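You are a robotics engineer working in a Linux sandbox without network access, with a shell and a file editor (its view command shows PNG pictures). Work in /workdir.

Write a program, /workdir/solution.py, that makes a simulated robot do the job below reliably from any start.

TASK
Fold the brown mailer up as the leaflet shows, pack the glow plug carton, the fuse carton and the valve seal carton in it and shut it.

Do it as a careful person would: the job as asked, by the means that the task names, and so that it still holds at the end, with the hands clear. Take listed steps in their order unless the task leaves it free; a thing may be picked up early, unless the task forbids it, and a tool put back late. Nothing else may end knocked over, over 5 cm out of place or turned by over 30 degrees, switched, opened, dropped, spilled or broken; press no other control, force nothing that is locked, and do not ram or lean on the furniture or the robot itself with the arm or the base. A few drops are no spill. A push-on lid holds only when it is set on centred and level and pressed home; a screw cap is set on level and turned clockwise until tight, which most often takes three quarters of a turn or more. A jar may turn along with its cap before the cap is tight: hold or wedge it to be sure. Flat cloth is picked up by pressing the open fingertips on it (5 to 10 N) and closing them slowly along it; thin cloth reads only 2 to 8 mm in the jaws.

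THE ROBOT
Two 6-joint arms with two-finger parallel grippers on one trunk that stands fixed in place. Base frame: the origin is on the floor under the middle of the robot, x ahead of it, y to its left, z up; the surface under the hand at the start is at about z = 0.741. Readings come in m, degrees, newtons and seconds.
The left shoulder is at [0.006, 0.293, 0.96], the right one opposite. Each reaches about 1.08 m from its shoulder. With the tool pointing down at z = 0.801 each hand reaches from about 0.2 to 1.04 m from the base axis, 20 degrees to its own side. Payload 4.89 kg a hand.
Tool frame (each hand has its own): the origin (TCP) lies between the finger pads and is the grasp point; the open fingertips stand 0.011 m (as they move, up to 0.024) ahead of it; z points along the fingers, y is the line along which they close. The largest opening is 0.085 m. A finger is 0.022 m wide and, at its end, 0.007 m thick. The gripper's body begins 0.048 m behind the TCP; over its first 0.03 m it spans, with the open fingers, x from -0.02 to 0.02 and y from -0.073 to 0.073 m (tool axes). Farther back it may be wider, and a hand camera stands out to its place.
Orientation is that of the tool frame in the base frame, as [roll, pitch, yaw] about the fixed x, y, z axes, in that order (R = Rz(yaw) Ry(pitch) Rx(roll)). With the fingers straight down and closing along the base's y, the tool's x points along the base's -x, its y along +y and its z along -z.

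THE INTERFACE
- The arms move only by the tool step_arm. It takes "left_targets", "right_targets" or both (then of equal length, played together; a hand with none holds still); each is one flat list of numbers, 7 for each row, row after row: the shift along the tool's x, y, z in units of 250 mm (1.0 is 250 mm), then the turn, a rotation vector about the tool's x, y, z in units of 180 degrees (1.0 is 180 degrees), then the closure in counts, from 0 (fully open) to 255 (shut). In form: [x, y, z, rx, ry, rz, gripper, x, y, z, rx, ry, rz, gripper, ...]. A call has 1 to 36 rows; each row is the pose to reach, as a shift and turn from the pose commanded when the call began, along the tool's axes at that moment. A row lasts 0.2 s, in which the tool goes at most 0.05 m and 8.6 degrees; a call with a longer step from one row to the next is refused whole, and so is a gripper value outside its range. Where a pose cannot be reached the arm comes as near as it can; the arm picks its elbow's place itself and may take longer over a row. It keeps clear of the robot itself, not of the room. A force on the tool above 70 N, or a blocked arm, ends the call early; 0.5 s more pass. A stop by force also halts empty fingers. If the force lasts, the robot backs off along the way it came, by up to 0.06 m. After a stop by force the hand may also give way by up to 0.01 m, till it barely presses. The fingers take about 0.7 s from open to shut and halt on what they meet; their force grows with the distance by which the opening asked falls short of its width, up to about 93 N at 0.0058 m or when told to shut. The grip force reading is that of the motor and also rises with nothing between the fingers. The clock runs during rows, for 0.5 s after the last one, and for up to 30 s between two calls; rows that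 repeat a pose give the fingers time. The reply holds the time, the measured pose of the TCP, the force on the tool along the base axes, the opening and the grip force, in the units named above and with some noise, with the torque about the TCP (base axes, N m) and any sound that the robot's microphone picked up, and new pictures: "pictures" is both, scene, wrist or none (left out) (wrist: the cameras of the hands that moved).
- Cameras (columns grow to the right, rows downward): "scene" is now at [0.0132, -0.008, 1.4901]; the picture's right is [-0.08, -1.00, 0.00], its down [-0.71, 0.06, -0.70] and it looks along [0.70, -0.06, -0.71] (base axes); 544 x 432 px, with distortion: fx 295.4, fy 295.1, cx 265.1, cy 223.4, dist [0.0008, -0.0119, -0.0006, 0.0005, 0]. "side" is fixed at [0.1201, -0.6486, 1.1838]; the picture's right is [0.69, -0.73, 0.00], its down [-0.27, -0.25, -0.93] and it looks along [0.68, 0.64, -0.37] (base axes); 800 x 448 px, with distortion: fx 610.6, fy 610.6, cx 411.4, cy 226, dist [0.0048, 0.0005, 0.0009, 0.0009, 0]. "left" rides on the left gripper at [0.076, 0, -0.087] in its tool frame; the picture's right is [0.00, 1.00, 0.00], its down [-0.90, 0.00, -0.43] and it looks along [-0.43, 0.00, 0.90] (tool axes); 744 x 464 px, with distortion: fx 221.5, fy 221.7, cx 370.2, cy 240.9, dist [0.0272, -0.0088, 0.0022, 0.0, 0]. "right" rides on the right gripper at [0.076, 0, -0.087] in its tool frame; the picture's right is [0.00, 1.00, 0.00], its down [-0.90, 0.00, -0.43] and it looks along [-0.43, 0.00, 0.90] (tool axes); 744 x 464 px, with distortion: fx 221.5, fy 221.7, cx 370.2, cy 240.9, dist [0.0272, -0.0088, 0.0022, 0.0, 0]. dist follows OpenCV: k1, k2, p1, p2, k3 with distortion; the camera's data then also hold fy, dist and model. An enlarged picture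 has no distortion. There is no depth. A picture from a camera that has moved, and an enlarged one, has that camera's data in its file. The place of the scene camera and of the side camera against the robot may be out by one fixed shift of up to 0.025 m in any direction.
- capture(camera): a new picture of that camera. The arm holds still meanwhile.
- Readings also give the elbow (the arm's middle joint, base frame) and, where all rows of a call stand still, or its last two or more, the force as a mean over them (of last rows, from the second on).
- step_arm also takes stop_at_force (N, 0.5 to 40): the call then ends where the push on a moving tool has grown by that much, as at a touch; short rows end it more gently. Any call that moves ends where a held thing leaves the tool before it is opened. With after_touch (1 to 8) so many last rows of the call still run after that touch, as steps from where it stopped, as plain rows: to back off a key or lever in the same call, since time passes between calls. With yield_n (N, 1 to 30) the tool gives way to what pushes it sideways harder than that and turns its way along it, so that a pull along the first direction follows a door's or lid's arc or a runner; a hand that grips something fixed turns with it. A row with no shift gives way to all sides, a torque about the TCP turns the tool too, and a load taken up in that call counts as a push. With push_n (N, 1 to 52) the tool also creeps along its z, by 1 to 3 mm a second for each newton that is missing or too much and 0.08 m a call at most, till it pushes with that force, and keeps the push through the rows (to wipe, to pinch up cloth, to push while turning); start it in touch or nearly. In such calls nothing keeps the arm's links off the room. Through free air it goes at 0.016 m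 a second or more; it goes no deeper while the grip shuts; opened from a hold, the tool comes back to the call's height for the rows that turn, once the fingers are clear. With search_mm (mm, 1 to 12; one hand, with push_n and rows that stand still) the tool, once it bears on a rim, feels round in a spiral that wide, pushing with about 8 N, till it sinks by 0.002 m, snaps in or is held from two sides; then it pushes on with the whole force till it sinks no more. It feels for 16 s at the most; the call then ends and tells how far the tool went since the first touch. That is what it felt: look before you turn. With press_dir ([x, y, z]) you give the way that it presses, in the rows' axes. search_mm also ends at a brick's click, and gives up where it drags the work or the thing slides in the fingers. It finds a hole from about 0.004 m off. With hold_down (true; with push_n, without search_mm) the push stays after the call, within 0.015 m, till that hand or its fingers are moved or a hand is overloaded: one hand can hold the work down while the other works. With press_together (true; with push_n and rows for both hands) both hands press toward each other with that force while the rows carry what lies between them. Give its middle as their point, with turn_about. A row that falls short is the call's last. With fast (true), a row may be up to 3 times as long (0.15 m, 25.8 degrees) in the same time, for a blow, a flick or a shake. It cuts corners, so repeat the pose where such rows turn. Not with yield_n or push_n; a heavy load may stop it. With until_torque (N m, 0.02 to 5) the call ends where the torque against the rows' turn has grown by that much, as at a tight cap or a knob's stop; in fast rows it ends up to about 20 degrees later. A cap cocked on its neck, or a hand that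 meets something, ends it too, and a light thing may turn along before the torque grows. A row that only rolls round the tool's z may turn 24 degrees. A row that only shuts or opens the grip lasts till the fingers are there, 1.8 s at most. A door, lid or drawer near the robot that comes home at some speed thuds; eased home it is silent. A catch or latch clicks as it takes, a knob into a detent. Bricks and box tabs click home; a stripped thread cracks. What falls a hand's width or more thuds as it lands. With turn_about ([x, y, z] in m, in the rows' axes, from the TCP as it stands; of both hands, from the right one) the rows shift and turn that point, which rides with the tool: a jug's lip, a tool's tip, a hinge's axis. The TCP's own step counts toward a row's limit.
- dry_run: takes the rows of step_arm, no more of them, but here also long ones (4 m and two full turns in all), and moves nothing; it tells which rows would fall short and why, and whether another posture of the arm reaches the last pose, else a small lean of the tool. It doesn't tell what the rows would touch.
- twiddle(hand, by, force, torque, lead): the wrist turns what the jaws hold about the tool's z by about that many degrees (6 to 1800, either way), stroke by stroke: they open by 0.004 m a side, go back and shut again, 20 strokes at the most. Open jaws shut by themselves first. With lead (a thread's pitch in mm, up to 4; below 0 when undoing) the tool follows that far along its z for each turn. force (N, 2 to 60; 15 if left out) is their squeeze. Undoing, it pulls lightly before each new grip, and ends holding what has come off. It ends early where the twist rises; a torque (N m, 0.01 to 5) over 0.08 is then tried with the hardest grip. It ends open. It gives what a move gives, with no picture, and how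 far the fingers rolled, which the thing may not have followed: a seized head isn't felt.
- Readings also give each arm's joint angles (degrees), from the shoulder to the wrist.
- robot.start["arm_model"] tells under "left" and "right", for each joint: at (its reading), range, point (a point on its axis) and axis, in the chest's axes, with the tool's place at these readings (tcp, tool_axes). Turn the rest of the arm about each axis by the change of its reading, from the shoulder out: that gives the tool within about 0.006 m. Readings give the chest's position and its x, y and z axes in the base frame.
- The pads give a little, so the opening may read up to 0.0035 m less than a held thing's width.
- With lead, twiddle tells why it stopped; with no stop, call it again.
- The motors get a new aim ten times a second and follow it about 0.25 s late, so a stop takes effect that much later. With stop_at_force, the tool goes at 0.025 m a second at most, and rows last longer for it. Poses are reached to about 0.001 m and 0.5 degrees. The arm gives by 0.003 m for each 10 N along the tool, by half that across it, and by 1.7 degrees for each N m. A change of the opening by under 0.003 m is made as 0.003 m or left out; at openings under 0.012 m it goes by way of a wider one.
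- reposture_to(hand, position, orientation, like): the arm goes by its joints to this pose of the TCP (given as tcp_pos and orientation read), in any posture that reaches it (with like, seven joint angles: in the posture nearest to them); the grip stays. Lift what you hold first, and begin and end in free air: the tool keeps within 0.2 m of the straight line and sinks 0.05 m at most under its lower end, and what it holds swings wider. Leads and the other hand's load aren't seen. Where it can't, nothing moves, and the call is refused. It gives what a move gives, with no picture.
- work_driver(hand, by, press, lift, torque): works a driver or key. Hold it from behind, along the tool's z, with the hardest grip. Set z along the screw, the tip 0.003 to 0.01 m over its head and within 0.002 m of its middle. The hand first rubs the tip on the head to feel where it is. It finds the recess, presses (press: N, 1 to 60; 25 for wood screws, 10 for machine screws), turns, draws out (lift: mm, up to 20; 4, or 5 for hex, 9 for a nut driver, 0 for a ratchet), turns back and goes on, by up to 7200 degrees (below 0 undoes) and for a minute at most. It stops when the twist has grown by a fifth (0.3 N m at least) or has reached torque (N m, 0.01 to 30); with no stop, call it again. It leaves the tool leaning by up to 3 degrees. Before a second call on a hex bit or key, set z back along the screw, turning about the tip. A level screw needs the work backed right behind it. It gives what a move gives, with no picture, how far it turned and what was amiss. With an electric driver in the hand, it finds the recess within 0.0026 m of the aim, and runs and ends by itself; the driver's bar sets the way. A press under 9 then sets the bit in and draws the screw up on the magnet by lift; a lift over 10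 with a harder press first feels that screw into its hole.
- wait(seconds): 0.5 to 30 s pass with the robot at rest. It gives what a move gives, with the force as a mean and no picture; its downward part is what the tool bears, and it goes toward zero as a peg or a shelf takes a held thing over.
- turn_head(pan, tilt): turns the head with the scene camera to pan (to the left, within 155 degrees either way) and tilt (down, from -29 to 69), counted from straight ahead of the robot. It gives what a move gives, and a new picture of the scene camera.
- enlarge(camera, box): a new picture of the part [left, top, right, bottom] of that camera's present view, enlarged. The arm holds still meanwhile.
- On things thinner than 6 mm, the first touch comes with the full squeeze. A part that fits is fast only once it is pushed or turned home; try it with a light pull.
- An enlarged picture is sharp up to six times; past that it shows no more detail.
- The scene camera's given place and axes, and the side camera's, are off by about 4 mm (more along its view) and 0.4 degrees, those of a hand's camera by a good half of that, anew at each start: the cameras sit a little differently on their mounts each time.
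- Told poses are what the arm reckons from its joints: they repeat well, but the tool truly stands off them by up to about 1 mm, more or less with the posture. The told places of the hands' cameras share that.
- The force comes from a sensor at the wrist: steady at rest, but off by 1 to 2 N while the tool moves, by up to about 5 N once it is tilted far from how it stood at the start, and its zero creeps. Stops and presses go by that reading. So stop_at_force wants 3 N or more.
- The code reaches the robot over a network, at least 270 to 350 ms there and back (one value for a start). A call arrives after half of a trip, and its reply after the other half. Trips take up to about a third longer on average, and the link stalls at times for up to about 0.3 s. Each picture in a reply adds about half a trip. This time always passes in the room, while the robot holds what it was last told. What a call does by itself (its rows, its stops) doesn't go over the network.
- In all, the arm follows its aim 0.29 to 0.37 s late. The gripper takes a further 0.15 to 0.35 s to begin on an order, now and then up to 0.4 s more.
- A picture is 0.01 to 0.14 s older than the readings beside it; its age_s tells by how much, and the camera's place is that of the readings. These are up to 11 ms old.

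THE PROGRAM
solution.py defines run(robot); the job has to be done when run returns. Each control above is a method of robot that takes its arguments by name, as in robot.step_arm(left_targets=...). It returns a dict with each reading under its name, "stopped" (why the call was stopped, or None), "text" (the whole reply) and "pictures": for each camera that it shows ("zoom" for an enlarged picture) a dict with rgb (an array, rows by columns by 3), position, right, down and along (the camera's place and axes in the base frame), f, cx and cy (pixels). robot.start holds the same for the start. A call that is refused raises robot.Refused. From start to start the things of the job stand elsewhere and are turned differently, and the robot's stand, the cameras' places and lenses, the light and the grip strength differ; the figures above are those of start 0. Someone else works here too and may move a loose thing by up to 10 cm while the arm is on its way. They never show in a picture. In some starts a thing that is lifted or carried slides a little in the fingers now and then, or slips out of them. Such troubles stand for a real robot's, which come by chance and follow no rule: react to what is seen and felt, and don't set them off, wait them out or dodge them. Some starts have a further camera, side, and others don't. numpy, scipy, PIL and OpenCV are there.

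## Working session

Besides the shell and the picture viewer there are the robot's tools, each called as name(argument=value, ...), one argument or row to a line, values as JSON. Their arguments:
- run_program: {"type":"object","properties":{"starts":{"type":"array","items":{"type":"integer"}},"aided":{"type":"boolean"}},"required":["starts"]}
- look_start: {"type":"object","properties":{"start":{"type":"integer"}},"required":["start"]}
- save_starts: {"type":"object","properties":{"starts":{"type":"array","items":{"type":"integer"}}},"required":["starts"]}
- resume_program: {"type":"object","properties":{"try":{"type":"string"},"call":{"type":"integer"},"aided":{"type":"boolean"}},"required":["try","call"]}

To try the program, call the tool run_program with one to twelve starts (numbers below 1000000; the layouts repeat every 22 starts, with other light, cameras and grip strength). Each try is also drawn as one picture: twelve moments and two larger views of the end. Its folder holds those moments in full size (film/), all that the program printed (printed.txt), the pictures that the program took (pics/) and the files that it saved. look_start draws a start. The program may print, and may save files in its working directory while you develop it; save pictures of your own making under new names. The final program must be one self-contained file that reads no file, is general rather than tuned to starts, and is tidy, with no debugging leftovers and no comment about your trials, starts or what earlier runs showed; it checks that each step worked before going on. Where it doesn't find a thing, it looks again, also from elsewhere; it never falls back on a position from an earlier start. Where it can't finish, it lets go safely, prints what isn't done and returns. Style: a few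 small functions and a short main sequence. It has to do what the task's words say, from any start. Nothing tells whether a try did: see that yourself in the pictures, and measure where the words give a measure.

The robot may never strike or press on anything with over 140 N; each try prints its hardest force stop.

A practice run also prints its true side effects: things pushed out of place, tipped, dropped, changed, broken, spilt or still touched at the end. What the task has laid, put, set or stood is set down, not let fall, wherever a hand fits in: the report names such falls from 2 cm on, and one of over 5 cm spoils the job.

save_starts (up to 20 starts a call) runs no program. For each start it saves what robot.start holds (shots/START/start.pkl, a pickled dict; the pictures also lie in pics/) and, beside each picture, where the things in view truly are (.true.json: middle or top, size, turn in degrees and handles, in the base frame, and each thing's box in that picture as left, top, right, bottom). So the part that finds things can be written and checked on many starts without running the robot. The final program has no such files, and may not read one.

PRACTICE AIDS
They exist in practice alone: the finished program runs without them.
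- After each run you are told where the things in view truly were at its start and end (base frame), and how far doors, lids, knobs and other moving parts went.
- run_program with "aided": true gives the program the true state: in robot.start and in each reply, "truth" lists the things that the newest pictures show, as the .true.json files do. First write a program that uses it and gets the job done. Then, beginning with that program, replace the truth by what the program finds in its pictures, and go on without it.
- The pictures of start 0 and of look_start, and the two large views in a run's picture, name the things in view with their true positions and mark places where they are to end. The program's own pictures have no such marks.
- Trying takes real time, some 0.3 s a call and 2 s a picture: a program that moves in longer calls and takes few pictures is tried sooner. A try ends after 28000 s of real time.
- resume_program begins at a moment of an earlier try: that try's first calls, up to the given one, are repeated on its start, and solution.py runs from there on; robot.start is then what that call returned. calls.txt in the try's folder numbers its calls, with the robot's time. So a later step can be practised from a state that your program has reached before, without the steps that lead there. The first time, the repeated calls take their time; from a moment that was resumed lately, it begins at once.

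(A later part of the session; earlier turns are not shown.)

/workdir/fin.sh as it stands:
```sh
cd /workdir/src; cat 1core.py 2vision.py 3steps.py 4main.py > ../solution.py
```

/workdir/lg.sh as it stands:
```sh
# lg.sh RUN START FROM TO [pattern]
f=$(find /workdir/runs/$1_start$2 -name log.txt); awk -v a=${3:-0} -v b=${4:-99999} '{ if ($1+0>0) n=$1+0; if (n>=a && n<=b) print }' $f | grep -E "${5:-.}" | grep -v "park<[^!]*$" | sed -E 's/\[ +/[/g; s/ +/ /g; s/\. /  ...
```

resume_program(
  try="115_start600002",
  call=279,
  aided=true,
)

```text
start 600002: the program ran to its end; ended at 843 s after 143 calls; force stops 0; side effects: none; picture: runs/117_start600002/film.png
truly, at the start (base frame, m): brown mailer middle [0.732, -0.018, 0.734], turned -78.0 degrees; glow plug carton middle [0.792, 0.327, 0.741], turned 47.0 degrees; brown mailer inside top [0.736, -0.017, 0.735], turned -78.0 degrees; fuse carton middle [0.952, -0.18, 0.74], turned -32.0 degrees; valve seal carton middle [0.854, -0.315, 0.741], turned 163.0 degrees; brown mailer left inner wall middle [0.687, 0.185, 0.734], turned to 0.0 degrees (shut 90.0, open 0.0); brown mailer left wall top middle [0.695, 0.149, 0.734], turned to 0.0 degrees (shut 90.0, open 0.0); brown mailer left front ear middle [0.619, 0.08, 0.734], turned to -0.0 degrees (shut 90.0, open 0.0); brown mailer right front ear middle [0.67, -0.154, 0.734], turned to -0.0 degrees (shut 90.0, open 0.0); brown mailer left outer wall middle [0.704, 0.112, 0.734], turned to -0.0 degrees (shut 90.0, open 0.0); brown mailer right inner wall middle [0.777, -0.221, 0.734], turned to 0.0 degrees (shut 90.0, open 0.0); brown mailer right wall top middle [0.769, -0.185, 0.734], turned to 0.0 degrees (shut 90.0, open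 0.0); brown mailer right outer wall middle [0.761, -0.148, 0.734], turned to -0.0 degrees (shut 90.0, open 0.0); brown mailer left back ear middle [0.794, 0.119, 0.734], turned to 0.0 degrees (shut 90.0, open 0.0); brown mailer front wall middle [0.643, -0.037, 0.734], turned to 0.0 degrees (shut 90.0, open 0.0)
truly, at the end (base frame, m): brown mailer middle [0.679, -0.007, 0.734], turned -95.0 degrees; glow plug carton middle [0.719, 0.001, 0.744], turned -95.0 degrees; brown mailer inside top [0.683, -0.007, 0.735], turned -95.0 degrees; fuse carton middle [0.675, -0.043, 0.743], turned -94.0 degrees; valve seal carton middle [0.676, 0.038, 0.744], turned 175.0 degrees; brown mailer right lid wing middle [0.728, -0.124, 0.858], turned to 1.2 degrees (shut 90.0, open 0.0); brown mailer tuck flap middle [0.74, -0.012, 0.943], turned to 0.8 degrees (shut 90.0, open 0.0); brown mailer left lid wing middle [0.747, 0.101, 0.858], turned to -0.5 degrees (shut 90.0, open 0.0); brown mailer right wall top middle [0.672, -0.102, 0.803], turned to 92.6 degrees (shut 90.0, open 0.0); brown mailer left wall top middle [0.687, 0.088, 0.803], turned to 93.3 degrees (shut 90.0, open 0.0); brown mailer right front ear middle [0.64, -0.099, 0.767], turned to 89.5 degrees (shut 90.0, open 0.0); brown mailer lid middle [0.738, -0.012, 0.858], turned to -1.2 degrees (shut 90.0, open 0.0); brown mailer right outer wall middle [0.671, -0.105, 0.769], turned to 89.6 degrees (shut 90.0, open 0.0); brown mailer left front ear middle [0.655, 0.09, 0.767], turned to 89.5 degrees (shut 90.0, open 0.0); brown mailer right inner wall middle [0.672, -0.098, 0.769], turned to 86.8 degrees (shut 90.0, open 0.0); brown mailer left outer wall middle [0.687, 0.091, 0.769], turned to 89.6 degrees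 (shut 90.0, open 0.0)
truly, parts that move: brown mailer left inner wall turns from 90 (shut) to 0 (open) degrees: 0 at the start, 0 to 86.1 on the way, 86.1 at the end; brown mailer left wall top turns from 90 (shut) to 0 (open) degrees: 0 at the start, 0 to 93.4 on the way, 93.3 at the end; brown mailer left front ear turns from 90 (shut) to 0 (open) degrees: -0 at the start, -0 to 89.5 on the way, 89.5 at the end; brown mailer right front ear turns from 90 (shut) to 0 (open) degrees: -0 at the start, -0 to 90 on the way, 89.5 at the end; brown mailer left outer wall turns from 90 (shut) to 0 (open) degrees: -0 at the start, -0 to 89.6 on the way, 89.6 at the end; brown mailer right inner wall turns from 90 (shut) to 0 (open) degrees: 0 at the start, 0 to 86.8 on the way, 86.8 at the end; brown mailer right wall top turns from 90 (shut) to 0 (open) degrees: 0 at the start, 0 to 92.6 on the way, 92.6 at the end; brown mailer right outer wall turns from 90 (shut) to 0 (open) degrees: -0 at the start, -0 to 90.3 on the way, 89.6 at the end
pack 422 [0.7 1.1 0.5] l=-2 tf=0 llw=0 rlw=0
```

```bash
cd /workdir && sh fin.sh; sh lg.sh 117 600002 296 465 'square|PEEK|inside'
```

```text
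320 652s hold_rim<square_up | r [162.5 20.1 122.8] F[0 3 0]
327 LOOK hold_rim<square_up q0.51 moved [-0.4 -0.1] -0.2 err [-0.7 0.4 -0.3]
 inside g[19 2 11.5] y41 t0
328 663s square_up<put_in | l [34.7 -28.3 45.9] F[0 -1 0] | r [93.3 20.7 74.8] F[-2 -3 21]
329 666s square_up<put_in | l [33.8 -28 10.5] F[-1 0 1] | r [93.3 20.8 74.8] F[-1 -2 21]
330 668s square_up<put_in | l [27.8 -22.2 10.5] F[-1 0 0] !! STOP stopped in row 4 (left hand): the force on the tool changed by ASKED; the commanded pose now lies on the row's line, as far along as the tool go
331 669s bear<square_up | r [93.6 21.2 75.3] F[-1 -1 12]
332 670s bear<square_up | r [93.5 21.3 75 ] F[-1 -2 17]
333 674s square_up<put_in | l [-11.6 13.1 10.2] F[-1 -1 0] | r [94 22.1 75.1] F[1 1 16]
334 675s square_up<put_in | l [-11.4 10.1 10.3] F[-1 0 0] | r [94.1 22.1 75.1] F[0 2 16]
335 677s square_up<put_in | l [-10.9 -11.1 95.3] F[-1 0 0] | r [95.3 22.2 74.3] F[3 2 14]
336 679s release<square_up | r [93.2 21.2 99 ] F[0 2 0]
 inside g[-11 38 11.5] y0 t0
 inside g[-11 38 11.5] y0 t0
 inside g[-11 38 11.5] y0 t0 f[33 -1 10.5] y-1 t0
 inside g[-11 38 11.5] y0 t0 f[33 -1 10.5] y-1 t0
 inside g[-11 39 11.5] y-0 t0 f[36 -1 10.5] y1 t0 v[-45 -7 11.5] y90 t0
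```

```bash
cd /workdir && sh fin.sh && wc -l solution.py && awk 'length>120' solution.py | wc -l && grep -n -i -E "truth|pickle|open\(|debug|TODO|trial|start [0-9]" solution.py; python3 -m pyflakes solution.py 2>&1 | head; cp solution.py old/solution_118.py; rm -rf old/src_118; cp -r src old/src_118
```

```text
1468 solution.py
0
python3.13: No module named pyflakes
```

run_program(
  starts=[600012,600013,600014,600015,600016,600017,600018,600019,600020,600021,600022],
)

```text
start 600012: the program ran to its end; ended at 1065 s after 535 calls; force stops 0; side effects: none; picture: runs/118_start600012/film.png
truly, at the start (base frame, m): brown mailer middle [0.735, 0.075, 0.734], turned -86.0 degrees; glow plug carton middle [0.943, 0.32, 0.741], turned -5.0 degrees; brown mailer inside top [0.739, 0.076, 0.735], turned -86.0 degrees; fuse carton middle [0.864, -0.173, 0.741], turned 132.0 degrees; valve seal carton middle [0.694, -0.278, 0.741], turned 106.0 degrees; brown mailer left inner wall middle [0.721, 0.283, 0.734], turned to 0.0 degrees (shut 90.0, open 0.0); brown mailer left wall top middle [0.723, 0.246, 0.734], turned to 0.0 degrees (shut 90.0, open 0.0); brown mailer left outer wall middle [0.726, 0.208, 0.734], turned to -0.0 degrees (shut 90.0, open 0.0); brown mailer left front ear middle [0.637, 0.189, 0.734], turned to -0.0 degrees (shut 90.0, open 0.0); brown mailer left back ear middle [0.816, 0.201, 0.734], turned to 0.0 degrees (shut 90.0, open 0.0); brown mailer right front ear middle [0.653, -0.05, 0.734], turned to -0.0 degrees (shut 90.0, open 0.0); brown mailer right inner wall middle [0.749, -0.132, 0.734], turned to 0.0 degrees (shut 90.0, open 0.0); brown mailer right wall top middle [0.746, -0.095, 0.734], turned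 to 0.0 degrees (shut 90.0, open 0.0); brown mailer right outer wall middle [0.744, -0.057, 0.734], turned to -0.0 degrees (shut 90.0, open 0.0); brown mailer left lid wing middle [0.907, 0.2, 0.734], turned to 0.0 degrees (shut 90.0, open 0.0); brown mailer front wall middle [0.644, 0.069, 0.734], turned to 0.0 degrees (shut 90.0, open 0.0)
truly, at the end (base frame, m): brown mailer middle [0.681, 0.172, 0.734], turned -90.0 degrees; glow plug carton middle [0.72, 0.18, 0.744], turned -90.0 degrees; brown mailer inside top [0.685, 0.172, 0.735], turned -90.0 degrees; fuse carton middle [0.681, 0.136, 0.744], turned 90.0 degrees; valve seal carton middle [0.673, 0.215, 0.744], turned -180.0 degrees; brown mailer left wall top middle [0.681, 0.268, 0.803], turned to 91.7 degrees (shut 90.0, open 0.0); brown mailer right wall top middle [0.681, 0.077, 0.803], turned to 91.5 degrees (shut 90.0, open 0.0); brown mailer left front ear middle [0.649, 0.268, 0.767], turned to 89.5 degrees (shut 90.0, open 0.0); brown mailer right front ear middle [0.649, 0.077, 0.767], turned to 89.5 degrees (shut 90.0, open 0.0); brown mailer left outer wall middle [0.681, 0.271, 0.769], turned to 89.6 degrees (shut 90.0, open 0.0); brown mailer right outer wall middle [0.681, 0.074, 0.769], turned to 89.6 degrees (shut 90.0, open 0.0); brown mailer left lid wing middle [0.683, 0.257, 0.775], turned to 94.5 degrees (shut 90.0, open 0.0); brown mailer left inner wall middle [0.681, 0.264, 0.769], turned to 87.7 degrees (shut 90.0, open 0.0); brown mailer right inner wall middle [0.681, 0.081, 0.769], turned to 87.9 degrees (shut 90.0, open 0.0); brown mailer right lid wing middle [0.683, 0.088, 0.775], turned to 95.5 degrees (shut 90.0, open 0.0); brown mailer left back ear middle [0.712,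 0.267, 0.766], turned to 89.5 degrees (shut 90.0, open 0.0)
truly, parts that move: brown mailer left inner wall turns from 90 (shut) to 0 (open) degrees: 0 at the start, 0 to 120.3 on the way, 87.7 at the end; brown mailer left wall top turns from 90 (shut) to 0 (open) degrees: 0 at the start, 0 to 94.9 on the way, 91.7 at the end; brown mailer left outer wall turns from 90 (shut) to 0 (open) degrees: -0 at the start, -0 to 90.4 on the way, 89.6 at the end; brown mailer left front ear turns from 90 (shut) to 0 (open) degrees: -0 at the start, -7.3 to 151.9 on the way, 89.5 at the end; brown mailer left back ear turns from 90 (shut) to 0 (open) degrees: 0 at the start, -21.2 to 152.3 on the way, 89.5 at the end; brown mailer right front ear turns from 90 (shut) to 0 (open) degrees: -0 at the start, -7.3 to 152.3 on the way, 89.5 at the end; brown mailer right inner wall turns from 90 (shut) to 0 (open) degrees: 0 at the start, 0 to 117.6 on the way, 87.9 at the end; brown mailer right wall top turns from 90 (shut) to 0 (open) degrees: 0 at the start, 0 to 94 on the way, 91.5 at the end

start 600013: the program ran to its end; ended at 1062 s after 540 calls; force stops 0; side effects: none; picture: runs/118_start600013/film.png
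truly, at the start (base frame, m): brown mailer middle [0.756, 0.078, 0.735], turned -116.0 degrees; glow plug carton middle [0.684, 0.424, 0.743], turned 146.0 degrees; brown mailer inside top [0.76, 0.076, 0.736], turned -116.0 degrees; fuse carton middle [0.923, -0.281, 0.741], turned -173.0 degrees; valve seal carton middle [0.717, -0.209, 0.742], turned 163.0 degrees; brown mailer right inner wall middle [0.664, -0.109, 0.735], turned to 0.0 degrees (shut 90.0, open 0.0); brown mailer right wall top middle [0.681, -0.076, 0.735], turned to 0.0 degrees (shut 90.0, open 0.0); brown mailer left front ear middle [0.729, 0.225, 0.735], turned to -0.0 degrees (shut 90.0, open 0.0); brown mailer right outer wall middle [0.697, -0.042, 0.735], turned to -0.0 degrees (shut 90.0, open 0.0); brown mailer left inner wall middle [0.848, 0.264, 0.735], turned to 0.0 degrees (shut 90.0, open 0.0); brown mailer left wall top middle [0.832, 0.231, 0.735], turned to 0.0 degrees (shut 90.0, open 0.0); brown mailer right back ear middle [0.783, -0.07, 0.735], turned to 0.0 degrees (shut 90.0, open 0.0); brown mailer right front ear middle [0.623, 0.01, 0.735], turned to -0.0 degrees (shut 90.0, open 0.0); brown mailer left outer wall middle [0.815, 0.197, 0.735], turned to -0.0 degrees (shut 90.0, open 0.0); brown mailer front wall middle [0.675, 0.118, 0.735], turned to 0.0 degrees (shut 90.0, open 0.0); brown mailer right lid wing middle [0.868, -0.103, 0.735], turned to 0.0 degrees (shut 90.0, open 0.0)
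truly, at the end (base frame, m): brown mailer middle [0.697, 0.175, 0.735], turned -90.0 degrees; glow plug carton middle [0.737, 0.187, 0.746], turned 90.0 degrees; brown mailer inside top [0.701, 0.175, 0.736], turned -90.0 degrees; fuse carton middle [0.698, 0.137, 0.744], turned 90.0 degrees; valve seal carton middle [0.691, 0.218, 0.745], turned 180.0 degrees; brown mailer left wall top middle [0.697, 0.27, 0.804], turned to 90.5 degrees (shut 90.0, open 0.0); brown mailer right wall top middle [0.696, 0.079, 0.804], turned to 90.3 degrees (shut 90.0, open 0.0); brown mailer left front ear middle [0.665, 0.27, 0.768], turned to 89.5 degrees (shut 90.0, open 0.0); brown mailer left outer wall middle [0.697, 0.273, 0.769], turned to 89.6 degrees (shut 90.0, open 0.0); brown mailer right front ear middle [0.664, 0.08, 0.768], turned to 89.5 degrees (shut 90.0, open 0.0); brown mailer right outer wall middle [0.696, 0.076, 0.769], turned to 89.6 degrees (shut 90.0, open 0.0); brown mailer left inner wall middle [0.697, 0.266, 0.77], turned to 88.9 degrees (shut 90.0, open 0.0); brown mailer left lid wing middle [0.699, 0.259, 0.776], turned to 95.1 degrees (shut 90.0, open 0.0); brown mailer right inner wall middle [0.696, 0.083, 0.77], turned to 89.1 degrees (shut 90.0, open 0.0); brown mailer right lid wing middle [0.698, 0.09, 0.776], turned to 94.7 degrees (shut 90.0, open 0.0); brown mailer left back ear middle [0.728, 0.27, 0.767], turned to 89.5 degrees (shut 90.0, open 0.0)
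truly, parts that move: brown mailer right inner wall turns from 90 (shut) to 0 (open) degrees: 0 at the start, 0 to 112.8 on the way, 89.1 at the end; brown mailer right wall top turns from 90 (shut) to 0 (open) degrees: 0 at the start, 0 to 94 on the way, 90.3 at the end; brown mailer left front ear turns from 90 (shut) to 0 (open) degrees: -0 at the start, -6.3 to 153 on the way, 89.5 at the end; brown mailer right outer wall turns from 90 (shut) to 0 (open) degrees: -0 at the start, -0 to 90.4 on the way, 89.6 at the end; brown mailer left inner wall turns from 90 (shut) to 0 (open) degrees: 0 at the start, 0 to 115.6 on the way, 88.9 at the end; brown mailer left wall top turns from 90 (shut) to 0 (open) degrees: 0 at the start, 0 to 94.4 on the way, 90.5 at the end; brown mailer right back ear turns from 90 (shut) to 0 (open) degrees: 0 at the start, -22.3 to 151 on the way, 89.5 at the end; brown mailer right front ear turns from 90 (shut) to 0 (open) degrees: -0 at the start, -6.3 to 151.7 on the way, 89.5 at the end

start 600014: the program ran to its end; ended at 1031 s after 509 calls; force stops 0; side effects: none; picture: runs/118_start600014/film.png
truly, at the start (base frame, m): brown mailer middle [0.771, 0.041, 0.739], turned -57.0 degrees; glow plug carton middle [0.874, 0.371, 0.747], turned 159.0 degrees; brown mailer inside top [0.775, 0.043, 0.74], turned -57.0 degrees; fuse carton middle [0.964, -0.242, 0.746], turned 166.0 degrees; valve seal carton middle [0.785, -0.269, 0.746], turned -87.0 degrees; brown mailer left inner wall middle [0.658, 0.216, 0.739], turned to 0.0 degrees (shut 90.0, open 0.0); brown mailer left wall top middle [0.678, 0.184, 0.739], turned to 0.0 degrees (shut 90.0, open 0.0); brown mailer left back ear middle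 [0.781, 0.191, 0.739], turned to 0.0 degrees (shut 90.0, open 0.0); brown mailer left outer wall middle [0.699, 0.153, 0.739], turned to -0.0 degrees (shut 90.0, open 0.0); brown mailer left lid wing middle [0.861, 0.234, 0.739], turned to 0.0 degrees (shut 90.0, open 0.0); brown mailer right front ear middle [0.762, -0.108, 0.739], turned to -0.0 degrees (shut 90.0, open 0.0); brown mailer front wall middle [0.695, -0.008, 0.739], turned to 0.0 degrees (shut 90.0, open 0.0); brown mailer left front ear middle [0.631, 0.093, 0.739], turned to -0.0 degrees (shut 90.0, open 0.0); brown mailer back wall middle [0.848, 0.091, 0.739], turned to -0.0 degrees (shut 90.0, open 0.0)
truly, at the end (base frame, m): brown mailer middle [0.741, 0.173, 0.739], turned -90.0 degrees; glow plug carton middle [0.781, 0.189, 0.75], turned 90.0 degrees; brown mailer inside top [0.745, 0.173, 0.74], turned -90.0 degrees; fuse carton middle [0.739, 0.138, 0.749], turned 91.0 degrees; valve seal carton middle [0.734, 0.215, 0.749], turned 180.0 degrees; brown mailer left wall top middle [0.741, 0.268, 0.808], turned to 90.9 degrees (shut 90.0, open 0.0); brown mailer right wall top middle [0.741, 0.078, 0.808], turned to 91.9 degrees (shut 90.0, open 0.0); brown mailer left front ear middle [0.709, 0.268, 0.772], turned to 89.5 degrees (shut 90.0, open 0.0); brown mailer left outer wall middle [0.741, 0.271, 0.774], turned to 89.6 degrees (shut 90.0, open 0.0); brown mailer right front ear middle [0.709, 0.078, 0.772], turned to 89.5 degrees (shut 90.0, open 0.0); brown mailer right outer wall middle [0.741, 0.074, 0.774], turned to 89.6 degrees (shut 90.0, open 0.0); brown mailer left inner wall middle [0.741, 0.264, 0.774], turned to 88.5 degrees (shut 90.0, open 0.0); brown mailer left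 lid wing middle [0.742, 0.257, 0.78], turned to 96.2 degrees (shut 90.0, open 0.0); brown mailer right lid wing middle [0.742, 0.088, 0.78], turned to 94.6 degrees (shut 90.0, open 0.0); brown mailer right inner wall middle [0.741, 0.082, 0.774], turned to 87.5 degrees (shut 90.0, open 0.0); brown mailer left back ear middle [0.771, 0.268, 0.772], turned to 89.5 degrees (shut 90.0, open 0.0)
truly, parts that move: brown mailer left inner wall turns from 90 (shut) to 0 (open) degrees: 0 at the start, 0 to 119.1 on the way, 88.5 at the end; brown mailer left wall top turns from 90 (shut) to 0 (open) degrees: 0 at the start, 0 to 94.6 on the way, 90.9 at the end; brown mailer left back ear turns from 90 (shut) to 0 (open) degrees: 0 at the start, -21.4 to 150.5 on the way, 89.5 at the end; brown mailer left outer wall turns from 90 (shut) to 0 (open) degrees: -0 at the start, -0 to 90.4 on the way, 89.6 at the end; brown mailer left lid wing turns from 90 (shut) to 0 (open) degrees: 0 at the start, -0.1 to 168.5 on the way, 96.2 at the end; brown mailer right front ear turns from 90 (shut) to 0 (open) degrees: -0 at the start, -5.3 to 150.5 on the way, 89.5 at the end; brown mailer front wall turns from 90 (shut) to 0 (open) degrees: 0 at the start, -3.7 to 138.3 on the way, 89.3 at the end; brown mailer left front ear turns from 90 (shut) to 0 (open) degrees: -0 at the start, -5.3 to 151.5 on the way, 89.5 at the end

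start 600015: the program ran to its end; ended at 958 s after 490 calls; force stops 0; side effects: none; picture: runs/118_start600015/film.png
truly, at the start (base frame, m): brown mailer middle [0.763, 0.031, 0.745], turned -69.0 degrees; glow plug carton middle [0.782, 0.334, 0.753], turned -111.0 degrees; brown mailer inside top [0.767, 0.032, 0.747], turned -69.0 degrees; fuse carton middle [0.779, -0.27, 0.751], turned 5.0 degrees; valve seal carton middle [0.893, -0.313, 0.752], turned 113.0 degrees; brown mailer left front ear middle [0.637, 0.111, 0.745], turned to -0.0 degrees (shut 90.0, open 0.0); brown mailer left inner wall middle [0.689, 0.225, 0.745], turned to 0.0 degrees (shut 90.0, open 0.0); brown mailer right front ear middle [0.722, -0.113, 0.745], turned to -0.0 degrees (shut 90.0, open 0.0); brown mailer left wall top middle [0.703, 0.19, 0.745], turned to 0.0 degrees (shut 90.0, open 0.0); brown mailer left outer wall middle [0.716, 0.155, 0.745], turned to -0.0 degrees (shut 90.0, open 0.0); brown mailer right inner wall middle [0.837, -0.164, 0.745], turned to 0.0 degrees (shut 90.0, open 0.0); brown mailer right wall top middle [0.824, -0.129, 0.745], turned to 0.0 degrees (shut 90.0, open 0.0); brown mailer right outer wall middle [0.811, -0.094, 0.745], turned to -0.0 degrees (shut 90.0, open 0.0); brown mailer front wall middle [0.679, -0.001, 0.745], turned to 0.0 degrees (shut 90.0, open 0.0); brown mailer left back ear middle [0.804, 0.175, 0.745], turned to 0.0 degrees (shut 90.0, open 0.0)
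truly, at the end (base frame, m): brown mailer middle [0.681, 0.175, 0.745], turned -90.0 degrees; glow plug carton middle [0.72, 0.188, 0.756], turned 90.0 degrees; brown mailer inside top [0.685, 0.175, 0.747], turned -90.0 degrees; fuse carton middle [0.68, 0.139, 0.754], turned -90.0 degrees; valve seal carton middle [0.673, 0.219, 0.755], turned 180.0 degrees; brown mailer left wall top middle [0.681, 0.271, 0.814], turned to 90.7 degrees (shut 90.0, open 0.0); brown mailer right wall top middle [0.681, 0.08, 0.814], turned to 89.9 degrees (shut 90.0, open 0.0); brown mailer left front ear middle [0.65, 0.27, 0.779], turned to 89.5 degrees (shut 90.0, open 0.0); brown mailer left outer wall middle [0.681, 0.274, 0.78], turned to 89.6 degrees (shut 90.0, open 0.0); brown mailer right front ear middle [0.649, 0.08, 0.779], turned to 89.5 degrees (shut 90.0, open 0.0); brown mailer right outer wall middle [0.681, 0.077, 0.78], turned to 89.6 degrees (shut 90.0, open 0.0); brown mailer left inner wall middle [0.681, 0.267, 0.78], turned to 88.7 degrees (shut 90.0, open 0.0); brown mailer left lid wing middle [0.683, 0.26, 0.787], turned to 95.0 degrees (shut 90.0, open 0.0); brown mailer right inner wall middle [0.681, 0.084, 0.78], turned to 89.5 degrees (shut 90.0, open 0.0); brown mailer right lid wing middle [0.683, 0.091, 0.787], turned to 95.1 degrees (shut 90.0, open 0.0); brown mailer left back ear middle [0.712, 0.27, 0.778], turned to 89.5 degrees (shut 90.0, open 0.0)
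truly, parts that move: brown mailer left front ear turns from 90 (shut) to 0 (open) degrees: -0 at the start, -4.6 to 151.6 on the way, 89.5 at the end; brown mailer left inner wall turns from 90 (shut) to 0 (open) degrees: 0 at the start, 0 to 120 on the way, 88.7 at the end; brown mailer right front ear turns from 90 (shut) to 0 (open) degrees: -0 at the start, -4.6 to 152.5 on the way, 89.5 at the end; brown mailer left wall top turns from 90 (shut) to 0 (open) degrees: 0 at the start, 0 to 94.6 on the way, 90.7 at the end; brown mailer left outer wall turns from 90 (shut) to 0 (open) degrees: -0 at the start, -0 to 90.4 on the way, 89.6 at the end; brown mailer right inner wall turns from 90 (shut) to 0 (open) degrees: 0 at the start, 0 to 119.4 on the way, 89.5 at the end; brown mailer right wall top turns from 90 (shut) to 0 (open) degrees: 0 at the start, 0 to 94 on the way, 89.9 at the end; brown mailer right outer wall turns from 90 (shut) to 0 (open) degrees: -0 at the start, -0 to 90.4 on the way, 89.6 at the end

start 600016: the program ran to its end; ended at 1076 s after 521 calls; force stops 0; side effects: none; picture: runs/118_start600016/film.png
truly, at the start (base frame, m): brown mailer middle [0.727, 0.068, 0.74], turned -63.0 degrees; glow plug carton middle [0.723, 0.413, 0.748], turned 40.0 degrees; brown mailer inside top [0.731, 0.07, 0.741], turned -63.0 degrees; fuse carton middle [0.731, -0.212, 0.746], turned -33.0 degrees; valve seal carton middle [0.914, -0.19, 0.747], turned -142.0 degrees; brown mailer left front ear middle [0.592, 0.133, 0.74], turned to -0.0 degrees (shut 90.0, open 0.0); brown mailer left inner wall middle [0.631, 0.252, 0.74], turned to 0.0 degrees (shut 90.0, open 0.0); brown mailer left wall top middle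 [0.648, 0.219, 0.74], turned to 0.0 degrees (shut 90.0, open 0.0); brown mailer left outer wall middle [0.666, 0.186, 0.74], turned to -0.0 degrees (shut 90.0, open 0.0); brown mailer front wall middle [0.646, 0.026, 0.74], turned to 0.0 degrees (shut 90.0, open 0.0); brown mailer right front ear middle [0.703, -0.08, 0.74], turned to -0.0 degrees (shut 90.0, open 0.0); brown mailer left back ear middle [0.751, 0.216, 0.74], turned to 0.0 degrees (shut 90.0, open 0.0); brown mailer right inner wall middle [0.823, -0.117, 0.74], turned to 0.0 degrees (shut 90.0, open 0.0); brown mailer right wall top middle [0.806, -0.084, 0.74], turned to 0.0 degrees (shut 90.0, open 0.0); brown mailer right outer wall middle [0.788, -0.05, 0.74], turned to -0.0 degrees (shut 90.0, open 0.0); brown mailer back wall middle [0.808, 0.11, 0.74], turned to -0.0 degrees (shut 90.0, open 0.0)
truly, at the end (base frame, m): brown mailer middle [0.7, 0.176, 0.74], turned -90.0 degrees; glow plug carton middle [0.739, 0.19, 0.751], turned -90.0 degrees; brown mailer inside top [0.704, 0.176, 0.741], turned -90.0 degrees; fuse carton middle [0.701, 0.136, 0.749], turned -89.0 degrees; valve seal carton middle [0.69, 0.218, 0.75], turned -180.0 degrees; brown mailer left wall top middle [0.7, 0.272, 0.809], turned to 90.9 degrees (shut 90.0, open 0.0); brown mailer right wall top middle [0.7, 0.081, 0.809], turned to 90.6 degrees (shut 90.0, open 0.0); brown mailer left front ear middle [0.668, 0.272, 0.773], turned to 89.5 degrees (shut 90.0, open 0.0); brown mailer left outer wall middle [0.7, 0.275, 0.775], turned to 89.6 degrees (shut 90.0, open 0.0); brown mailer right front ear middle [0.668, 0.081, 0.773], turned to 89.5 degrees (shut 90.0, open 0.0); brown mailer right outer wall middle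 [0.7, 0.078, 0.775], turned to 89.6 degrees (shut 90.0, open 0.0); brown mailer left inner wall middle [0.7, 0.268, 0.775], turned to 88.5 degrees (shut 90.0, open 0.0); brown mailer left lid wing middle [0.701, 0.261, 0.781], turned to 94.9 degrees (shut 90.0, open 0.0); brown mailer right inner wall middle [0.7, 0.085, 0.775], turned to 88.8 degrees (shut 90.0, open 0.0); brown mailer right lid wing middle [0.701, 0.092, 0.781], turned to 94.9 degrees (shut 90.0, open 0.0); brown mailer left back ear middle [0.731, 0.272, 0.773], turned to 89.5 degrees (shut 90.0, open 0.0)
truly, parts that move: brown mailer left front ear turns from 90 (shut) to 0 (open) degrees: -0 at the start, -7.1 to 151.4 on the way, 89.5 at the end; brown mailer left inner wall turns from 90 (shut) to 0 (open) degrees: 0 at the start, 0 to 115.2 on the way, 88.5 at the end; brown mailer left wall top turns from 90 (shut) to 0 (open) degrees: 0 at the start, 0 to 94.5 on the way, 90.9 at the end; brown mailer left outer wall turns from 90 (shut) to 0 (open) degrees: -0 at the start, -0 to 90.3 on the way, 89.6 at the end; brown mailer front wall turns from 90 (shut) to 0 (open) degrees: 0 at the start, -3.7 to 139.1 on the way, 89.3 at the end; brown mailer right front ear turns from 90 (shut) to 0 (open) degrees: -0 at the start, -7.1 to 151.9 on the way, 89.5 at the end; brown mailer left back ear turns from 90 (shut) to 0 (open) degrees: 0 at the start, -18.3 to 150.2 on the way, 89.5 at the end; brown mailer right inner wall turns from 90 (shut) to 0 (open) degrees: 0 at the start, 0 to 115.6 on the way, 88.8 at the end

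start 600017: the program ran to its end; ended at 1044 s after 529 calls; force stops 0; side effects: none; picture: runs/118_start600017/film.png
truly, at the start (base frame, m): brown mailer middle [0.723, 0.068, 0.749], turned -90.0 degrees; glow plug carton middle [0.931, 0.284, 0.757], turned 4.0 degrees; brown mailer inside top [0.727, 0.068, 0.75], turned -90.0 degrees; fuse carton middle [0.776, -0.338, 0.755], turned -60.0 degrees; valve seal carton middle [0.628, -0.256, 0.756], turned -49.0 degrees; brown mailer left front ear middle [0.634, 0.188, 0.749], turned to -0.0 degrees (shut 90.0, open 0.0); brown mailer front wall middle [0.632, 0.068, 0.749], turned to 0.0 degrees (shut 90.0, open 0.0); brown mailer right front ear middle [0.632, -0.052, 0.749], turned to -0.0 degrees (shut 90.0, open 0.0); brown mailer right inner wall middle [0.722, -0.14, 0.749], turned to 0.0 degrees (shut 90.0, open 0.0); brown mailer left outer wall middle [0.723, 0.201, 0.749], turned to -0.0 degrees (shut 90.0, open 0.0); brown mailer right wall top middle [0.722, -0.103, 0.749], turned to 0.0 degrees (shut 90.0, open 0.0); brown mailer left wall top middle [0.723, 0.239, 0.749], turned to 0.0 degrees (shut 90.0, open 0.0); brown mailer left inner wall middle [0.724, 0.276, 0.749], turned to 0.0 degrees (shut 90.0, open 0.0); brown mailer right outer wall middle [0.722, -0.065, 0.749], turned to -0.0 degrees (shut 90.0, open 0.0); brown mailer left back ear middle [0.813, 0.188, 0.749], turned to 0.0 degrees (shut 90.0, open 0.0); brown mailer back wall middle [0.814, 0.067, 0.749], turned to -0.0 degrees (shut 90.0, open 0.0)
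truly, at the end (base frame, m): brown mailer middle [0.671, 0.17, 0.749], turned -90.0 degrees; glow plug carton middle [0.71, 0.185, 0.76], turned -90.0 degrees; brown mailer inside top [0.675, 0.17, 0.75], turned -90.0 degrees; fuse carton middle [0.672, 0.129, 0.758], turned -90.0 degrees; valve seal carton middle [0.662, 0.212, 0.759], turned 0.0 degrees; brown mailer left wall top middle [0.671, 0.265, 0.818], turned to 90.8 degrees (shut 90.0, open 0.0); brown mailer right wall top middle [0.67, 0.075, 0.818], turned to 91.3 degrees (shut 90.0, open 0.0); brown mailer left front ear middle [0.639, 0.265, 0.782], turned to 89.5 degrees (shut 90.0, open 0.0); brown mailer left outer wall middle [0.671, 0.269, 0.784], turned to 89.6 degrees (shut 90.0, open 0.0); brown mailer right front ear middle [0.638, 0.075, 0.782], turned to 89.5 degrees (shut 90.0, open 0.0); brown mailer right outer wall middle [0.67, 0.072, 0.784], turned to 89.6 degrees (shut 90.0, open 0.0); brown mailer left inner wall middle [0.671, 0.261, 0.784], turned to 88.6 degrees (shut 90.0, open 0.0); brown mailer left lid wing middle [0.673, 0.255, 0.79], turned to 95.6 degrees (shut 90.0, open 0.0); brown mailer right lid wing middle [0.672, 0.085, 0.79], turned to 94.8 degrees (shut 90.0, open 0.0); brown mailer right inner wall middle [0.67, 0.079, 0.784], turned to 88.1 degrees (shut 90.0, open 0.0); brown mailer left back ear middle [0.702, 0.265, 0.781], turned to 89.5 degrees (shut 90.0, open 0.0)
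truly, parts that move: brown mailer left front ear turns from 90 (shut) to 0 (open) degrees: -0 at the start, -5.3 to 152.5 on the way, 89.5 at the end; brown mailer front wall turns from 90 (shut) to 0 (open) degrees: 0 at the start, -3.7 to 138.3 on the way, 89.3 at the end; brown mailer right front ear turns from 90 (shut) to 0 (open) degrees: -0 at the start, -5.3 to 152.4 on the way, 89.5 at the end; brown mailer right inner wall turns from 90 (shut) to 0 (open) degrees: 0 at the start, -0.1 to 116.2 on the way, 88.1 at the end; brown mailer left outer wall turns from 90 (shut) to 0 (open) degrees: -0 at the start, -0 to 90.4 on the way, 89.6 at the end; brown mailer right wall top turns from 90 (shut) to 0 (open) degrees: 0 at the start, 0 to 94.1 on the way, 91.3 at the end; brown mailer left wall top turns from 90 (shut) to 0 (open) degrees: 0 at the start, 0 to 94.4 on the way, 90.8 at the end; brown mailer left inner wall turns from 90 (shut) to 0 (open) degrees: 0 at the start, 0 to 119 on the way, 88.6 at the end

start 600018: the program ran to its end; ended at 1079 s after 544 calls; force stops 0; side effects: none; picture: runs/118_start600018/film.png
truly, at the start (base frame, m): brown mailer middle [0.758, -0.115, 0.737], turned -104.0 degrees; glow plug carton middle [0.75, 0.249, 0.744], turned -100.0 degrees; brown mailer inside top [0.762, -0.116, 0.738], turned -104.0 degrees; fuse carton middle [0.709, -0.464, 0.743], turned 113.0 degrees; valve seal carton middle [0.842, -0.417, 0.744], turned 62.0 degrees; brown mailer left front ear middle [0.701, 0.024, 0.737], turned to -0.0 degrees (shut 90.0, open 0.0); brown mailer left wall top middle [0.801, 0.051, 0.737], turned to 0.0 degrees (shut 90.0, open 0.0); brown mailer left inner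 wall middle [0.81, 0.087, 0.737], turned to 0.0 degrees (shut 90.0, open 0.0); brown mailer left outer wall middle [0.791, 0.014, 0.737], turned to -0.0 degrees (shut 90.0, open 0.0); brown mailer front wall middle [0.671, -0.092, 0.737], turned to 0.0 degrees (shut 90.0, open 0.0); brown mailer right inner wall middle [0.707, -0.316, 0.737], turned to 0.0 degrees (shut 90.0, open 0.0); brown mailer left back ear middle [0.875, -0.02, 0.737], turned to 0.0 degrees (shut 90.0, open 0.0); brown mailer right wall top middle [0.716, -0.28, 0.737], turned to 0.0 degrees (shut 90.0, open 0.0); brown mailer right front ear middle [0.642, -0.209, 0.737], turned to -0.0 degrees (shut 90.0, open 0.0); brown mailer right outer wall middle [0.726, -0.244, 0.737], turned to -0.0 degrees (shut 90.0, open 0.0); brown mailer back wall middle [0.847, -0.137, 0.737], turned to -0.0 degrees (shut 90.0, open 0.0)
truly, at the end (base frame, m): brown mailer middle [0.681, 0.163, 0.737], turned -90.0 degrees; glow plug carton middle [0.719, 0.174, 0.747], turned -90.0 degrees; brown mailer inside top [0.685, 0.163, 0.738], turned -90.0 degrees; fuse carton middle [0.682, 0.128, 0.746], turned 90.0 degrees; valve seal carton middle [0.675, 0.208, 0.747], turned 0.0 degrees; brown mailer right wall top middle [0.681, 0.068, 0.806], turned to 89.8 degrees (shut 90.0, open 0.0); brown mailer left wall top middle [0.681, 0.258, 0.806], turned to 90.3 degrees (shut 90.0, open 0.0); brown mailer right front ear middle [0.65, 0.068, 0.77], turned to 89.5 degrees (shut 90.0, open 0.0); brown mailer left front ear middle [0.649, 0.258, 0.77], turned to 89.5 degrees (shut 90.0, open 0.0); brown mailer left outer wall middle [0.681, 0.261, 0.772], turned to 89.6 degrees (shut 90.0, open 0.0); brown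 mailer right outer wall middle [0.681, 0.064, 0.772], turned to 89.6 degrees (shut 90.0, open 0.0); brown mailer right inner wall middle [0.681, 0.071, 0.772], turned to 89.6 degrees (shut 90.0, open 0.0); brown mailer left inner wall middle [0.681, 0.254, 0.772], turned to 89.1 degrees (shut 90.0, open 0.0); brown mailer left lid wing middle [0.682, 0.248, 0.778], turned to 95.2 degrees (shut 90.0, open 0.0); brown mailer right lid wing middle [0.683, 0.079, 0.778], turned to 97.0 degrees (shut 90.0, open 0.0); brown mailer left back ear middle [0.711, 0.258, 0.77], turned to 89.5 degrees (shut 90.0, open 0.0)
truly, parts that move: brown mailer left front ear turns from 90 (shut) to 0 (open) degrees: -0 at the start, -6.4 to 150.9 on the way, 89.5 at the end; brown mailer left wall top turns from 90 (shut) to 0 (open) degrees: 0 at the start, 0 to 94.2 on the way, 90.3 at the end; brown mailer left inner wall turns from 90 (shut) to 0 (open) degrees: 0 at the start, 0 to 119.2 on the way, 89.1 at the end; brown mailer left outer wall turns from 90 (shut) to 0 (open) degrees: -0 at the start, -0 to 90.4 on the way, 89.6 at the end; brown mailer front wall turns from 90 (shut) to 0 (open) degrees: 0 at the start, -3.6 to 138.7 on the way, 89.3 at the end; brown mailer right inner wall turns from 90 (shut) to 0 (open) degrees: 0 at the start, 0 to 118.9 on the way, 89.6 at the end; brown mailer left back ear turns from 90 (shut) to 0 (open) degrees: 0 at the start, -20.3 to 149.8 on the way, 89.5 at the end; brown mailer right wall top turns from 90 (shut) to 0 (open) degrees: 0 at the start, 0 to 93.5 on the way, 89.8 at the end

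start 600019: the program ran to its end; ended at 1126 s after 568 calls; force stops 0; side effects: none; picture: runs/118_start600019/film.png
truly, at the start (base frame, m): brown mailer middle [0.729, 0.082, 0.744], turned -78.0 degrees; glow plug carton middle [0.885, 0.375, 0.751], turned -20.0 degrees; brown mailer inside top [0.733, 0.083, 0.746], turned -78.0 degrees; fuse carton middle [0.663, -0.215, 0.751], turned 168.0 degrees; valve seal carton middle [0.932, -0.108, 0.751], turned -174.0 degrees; brown mailer right inner wall middle [0.772, -0.122, 0.744], turned to 0.0 degrees (shut 90.0, open 0.0); brown mailer right wall top middle [0.764, -0.085, 0.744], turned to 0.0 degrees (shut 90.0, open 0.0); brown mailer right front ear middle [0.666, -0.054, 0.744], turned to -0.0 degrees (shut 90.0, open 0.0); brown mailer left front ear middle [0.617, 0.181, 0.744], turned to -0.0 degrees (shut 90.0, open 0.0); brown mailer right outer wall middle [0.756, -0.048, 0.744], turned to -0.0 degrees (shut 90.0, open 0.0); brown mailer left wall top middle [0.694, 0.249, 0.744], turned to 0.0 degrees (shut 90.0, open 0.0); brown mailer left outer wall middle [0.702, 0.212, 0.744], turned to -0.0 degrees (shut 90.0, open 0.0); brown mailer left inner wall middle [0.686, 0.286, 0.744], turned to 0.0 degrees (shut 90.0, open 0.0); brown mailer front wall middle [0.64, 0.063, 0.744], turned to 0.0 degrees (shut 90.0, open 0.0); brown mailer right back ear middle [0.841, -0.017, 0.744], turned to 0.0 degrees (shut 90.0, open 0.0); brown mailer left back ear middle [0.792, 0.218, 0.744], turned to 0.0 degrees (shut 90.0, open 0.0)
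truly, at the end (base frame, m): brown mailer middle [0.699, 0.171, 0.744], turned -90.0 degrees; glow plug carton middle [0.737, 0.181, 0.754], turned -90.0 degrees; brown mailer inside top [0.703, 0.171, 0.746], turned -90.0 degrees; fuse carton middle [0.695, 0.132, 0.754], turned 90.0 degrees; valve seal carton middle [0.688, 0.212, 0.754], turned -179.0 degrees; brown mailer left wall top middle [0.699, 0.266, 0.813], turned to 91.1 degrees (shut 90.0, open 0.0); brown mailer right wall top middle [0.699, 0.076, 0.813], turned to 90.7 degrees (shut 90.0, open 0.0); brown mailer left front ear middle [0.667, 0.266, 0.778], turned to 89.5 degrees (shut 90.0, open 0.0); brown mailer left outer wall middle [0.699, 0.269, 0.779], turned to 89.6 degrees (shut 90.0, open 0.0); brown mailer right front ear middle [0.667, 0.076, 0.778], turned to 89.5 degrees (shut 90.0, open 0.0); brown mailer right outer wall middle [0.699, 0.072, 0.779], turned to 89.6 degrees (shut 90.0, open 0.0); brown mailer left inner wall middle [0.699, 0.262, 0.779], turned to 88.3 degrees (shut 90.0, open 0.0); brown mailer left lid wing middle [0.701, 0.256, 0.786], turned to 94.7 degrees (shut 90.0, open 0.0); brown mailer right inner wall middle [0.699, 0.079, 0.779], turned to 88.7 degrees (shut 90.0, open 0.0); brown mailer right lid wing middle [0.7, 0.087, 0.786], turned to 96.1 degrees (shut 90.0, open 0.0); brown mailer left back ear middle [0.73, 0.266, 0.777], turned to 89.5 degrees (shut 90.0, open 0.0)
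truly, parts that move: brown mailer right inner wall turns from 90 (shut) to 0 (open) degrees: 0 at the start, 0 to 114.7 on the way, 88.7 at the end; brown mailer right wall top turns from 90 (shut) to 0 (open) degrees: 0 at the start, 0 to 94 on the way, 90.7 at the end; brown mailer right front ear turns from 90 (shut) to 0 (open) degrees: -0 at the start, -6.2 to 153 on the way, 89.5 at the end; brown mailer left front ear turns from 90 (shut) to 0 (open) degrees: -0 at the start, -6.2 to 155.3 on the way, 89.5 at the end; brown mailer right outer wall turns from 90 (shut) to 0 (open) degrees: -0 at the start, -0 to 90.4 on the way, 89.6 at the end; brown mailer left wall top turns from 90 (shut) to 0 (open) degrees: 0 at the start, 0 to 94.7 on the way, 91.1 at the end; brown mailer left outer wall turns from 90 (shut) to 0 (open) degrees: -0 at the start, -0 to 90.3 on the way, 89.6 at the end; brown mailer left inner wall turns from 90 (shut) to 0 (open) degrees: 0 at the start, -0.1 to 113.8 on the way, 88.3 at the end

start 600020: the program ran to its end; ended at 1110 s after 553 calls; force stops 0; side effects: none; picture: runs/118_start600020/film.png
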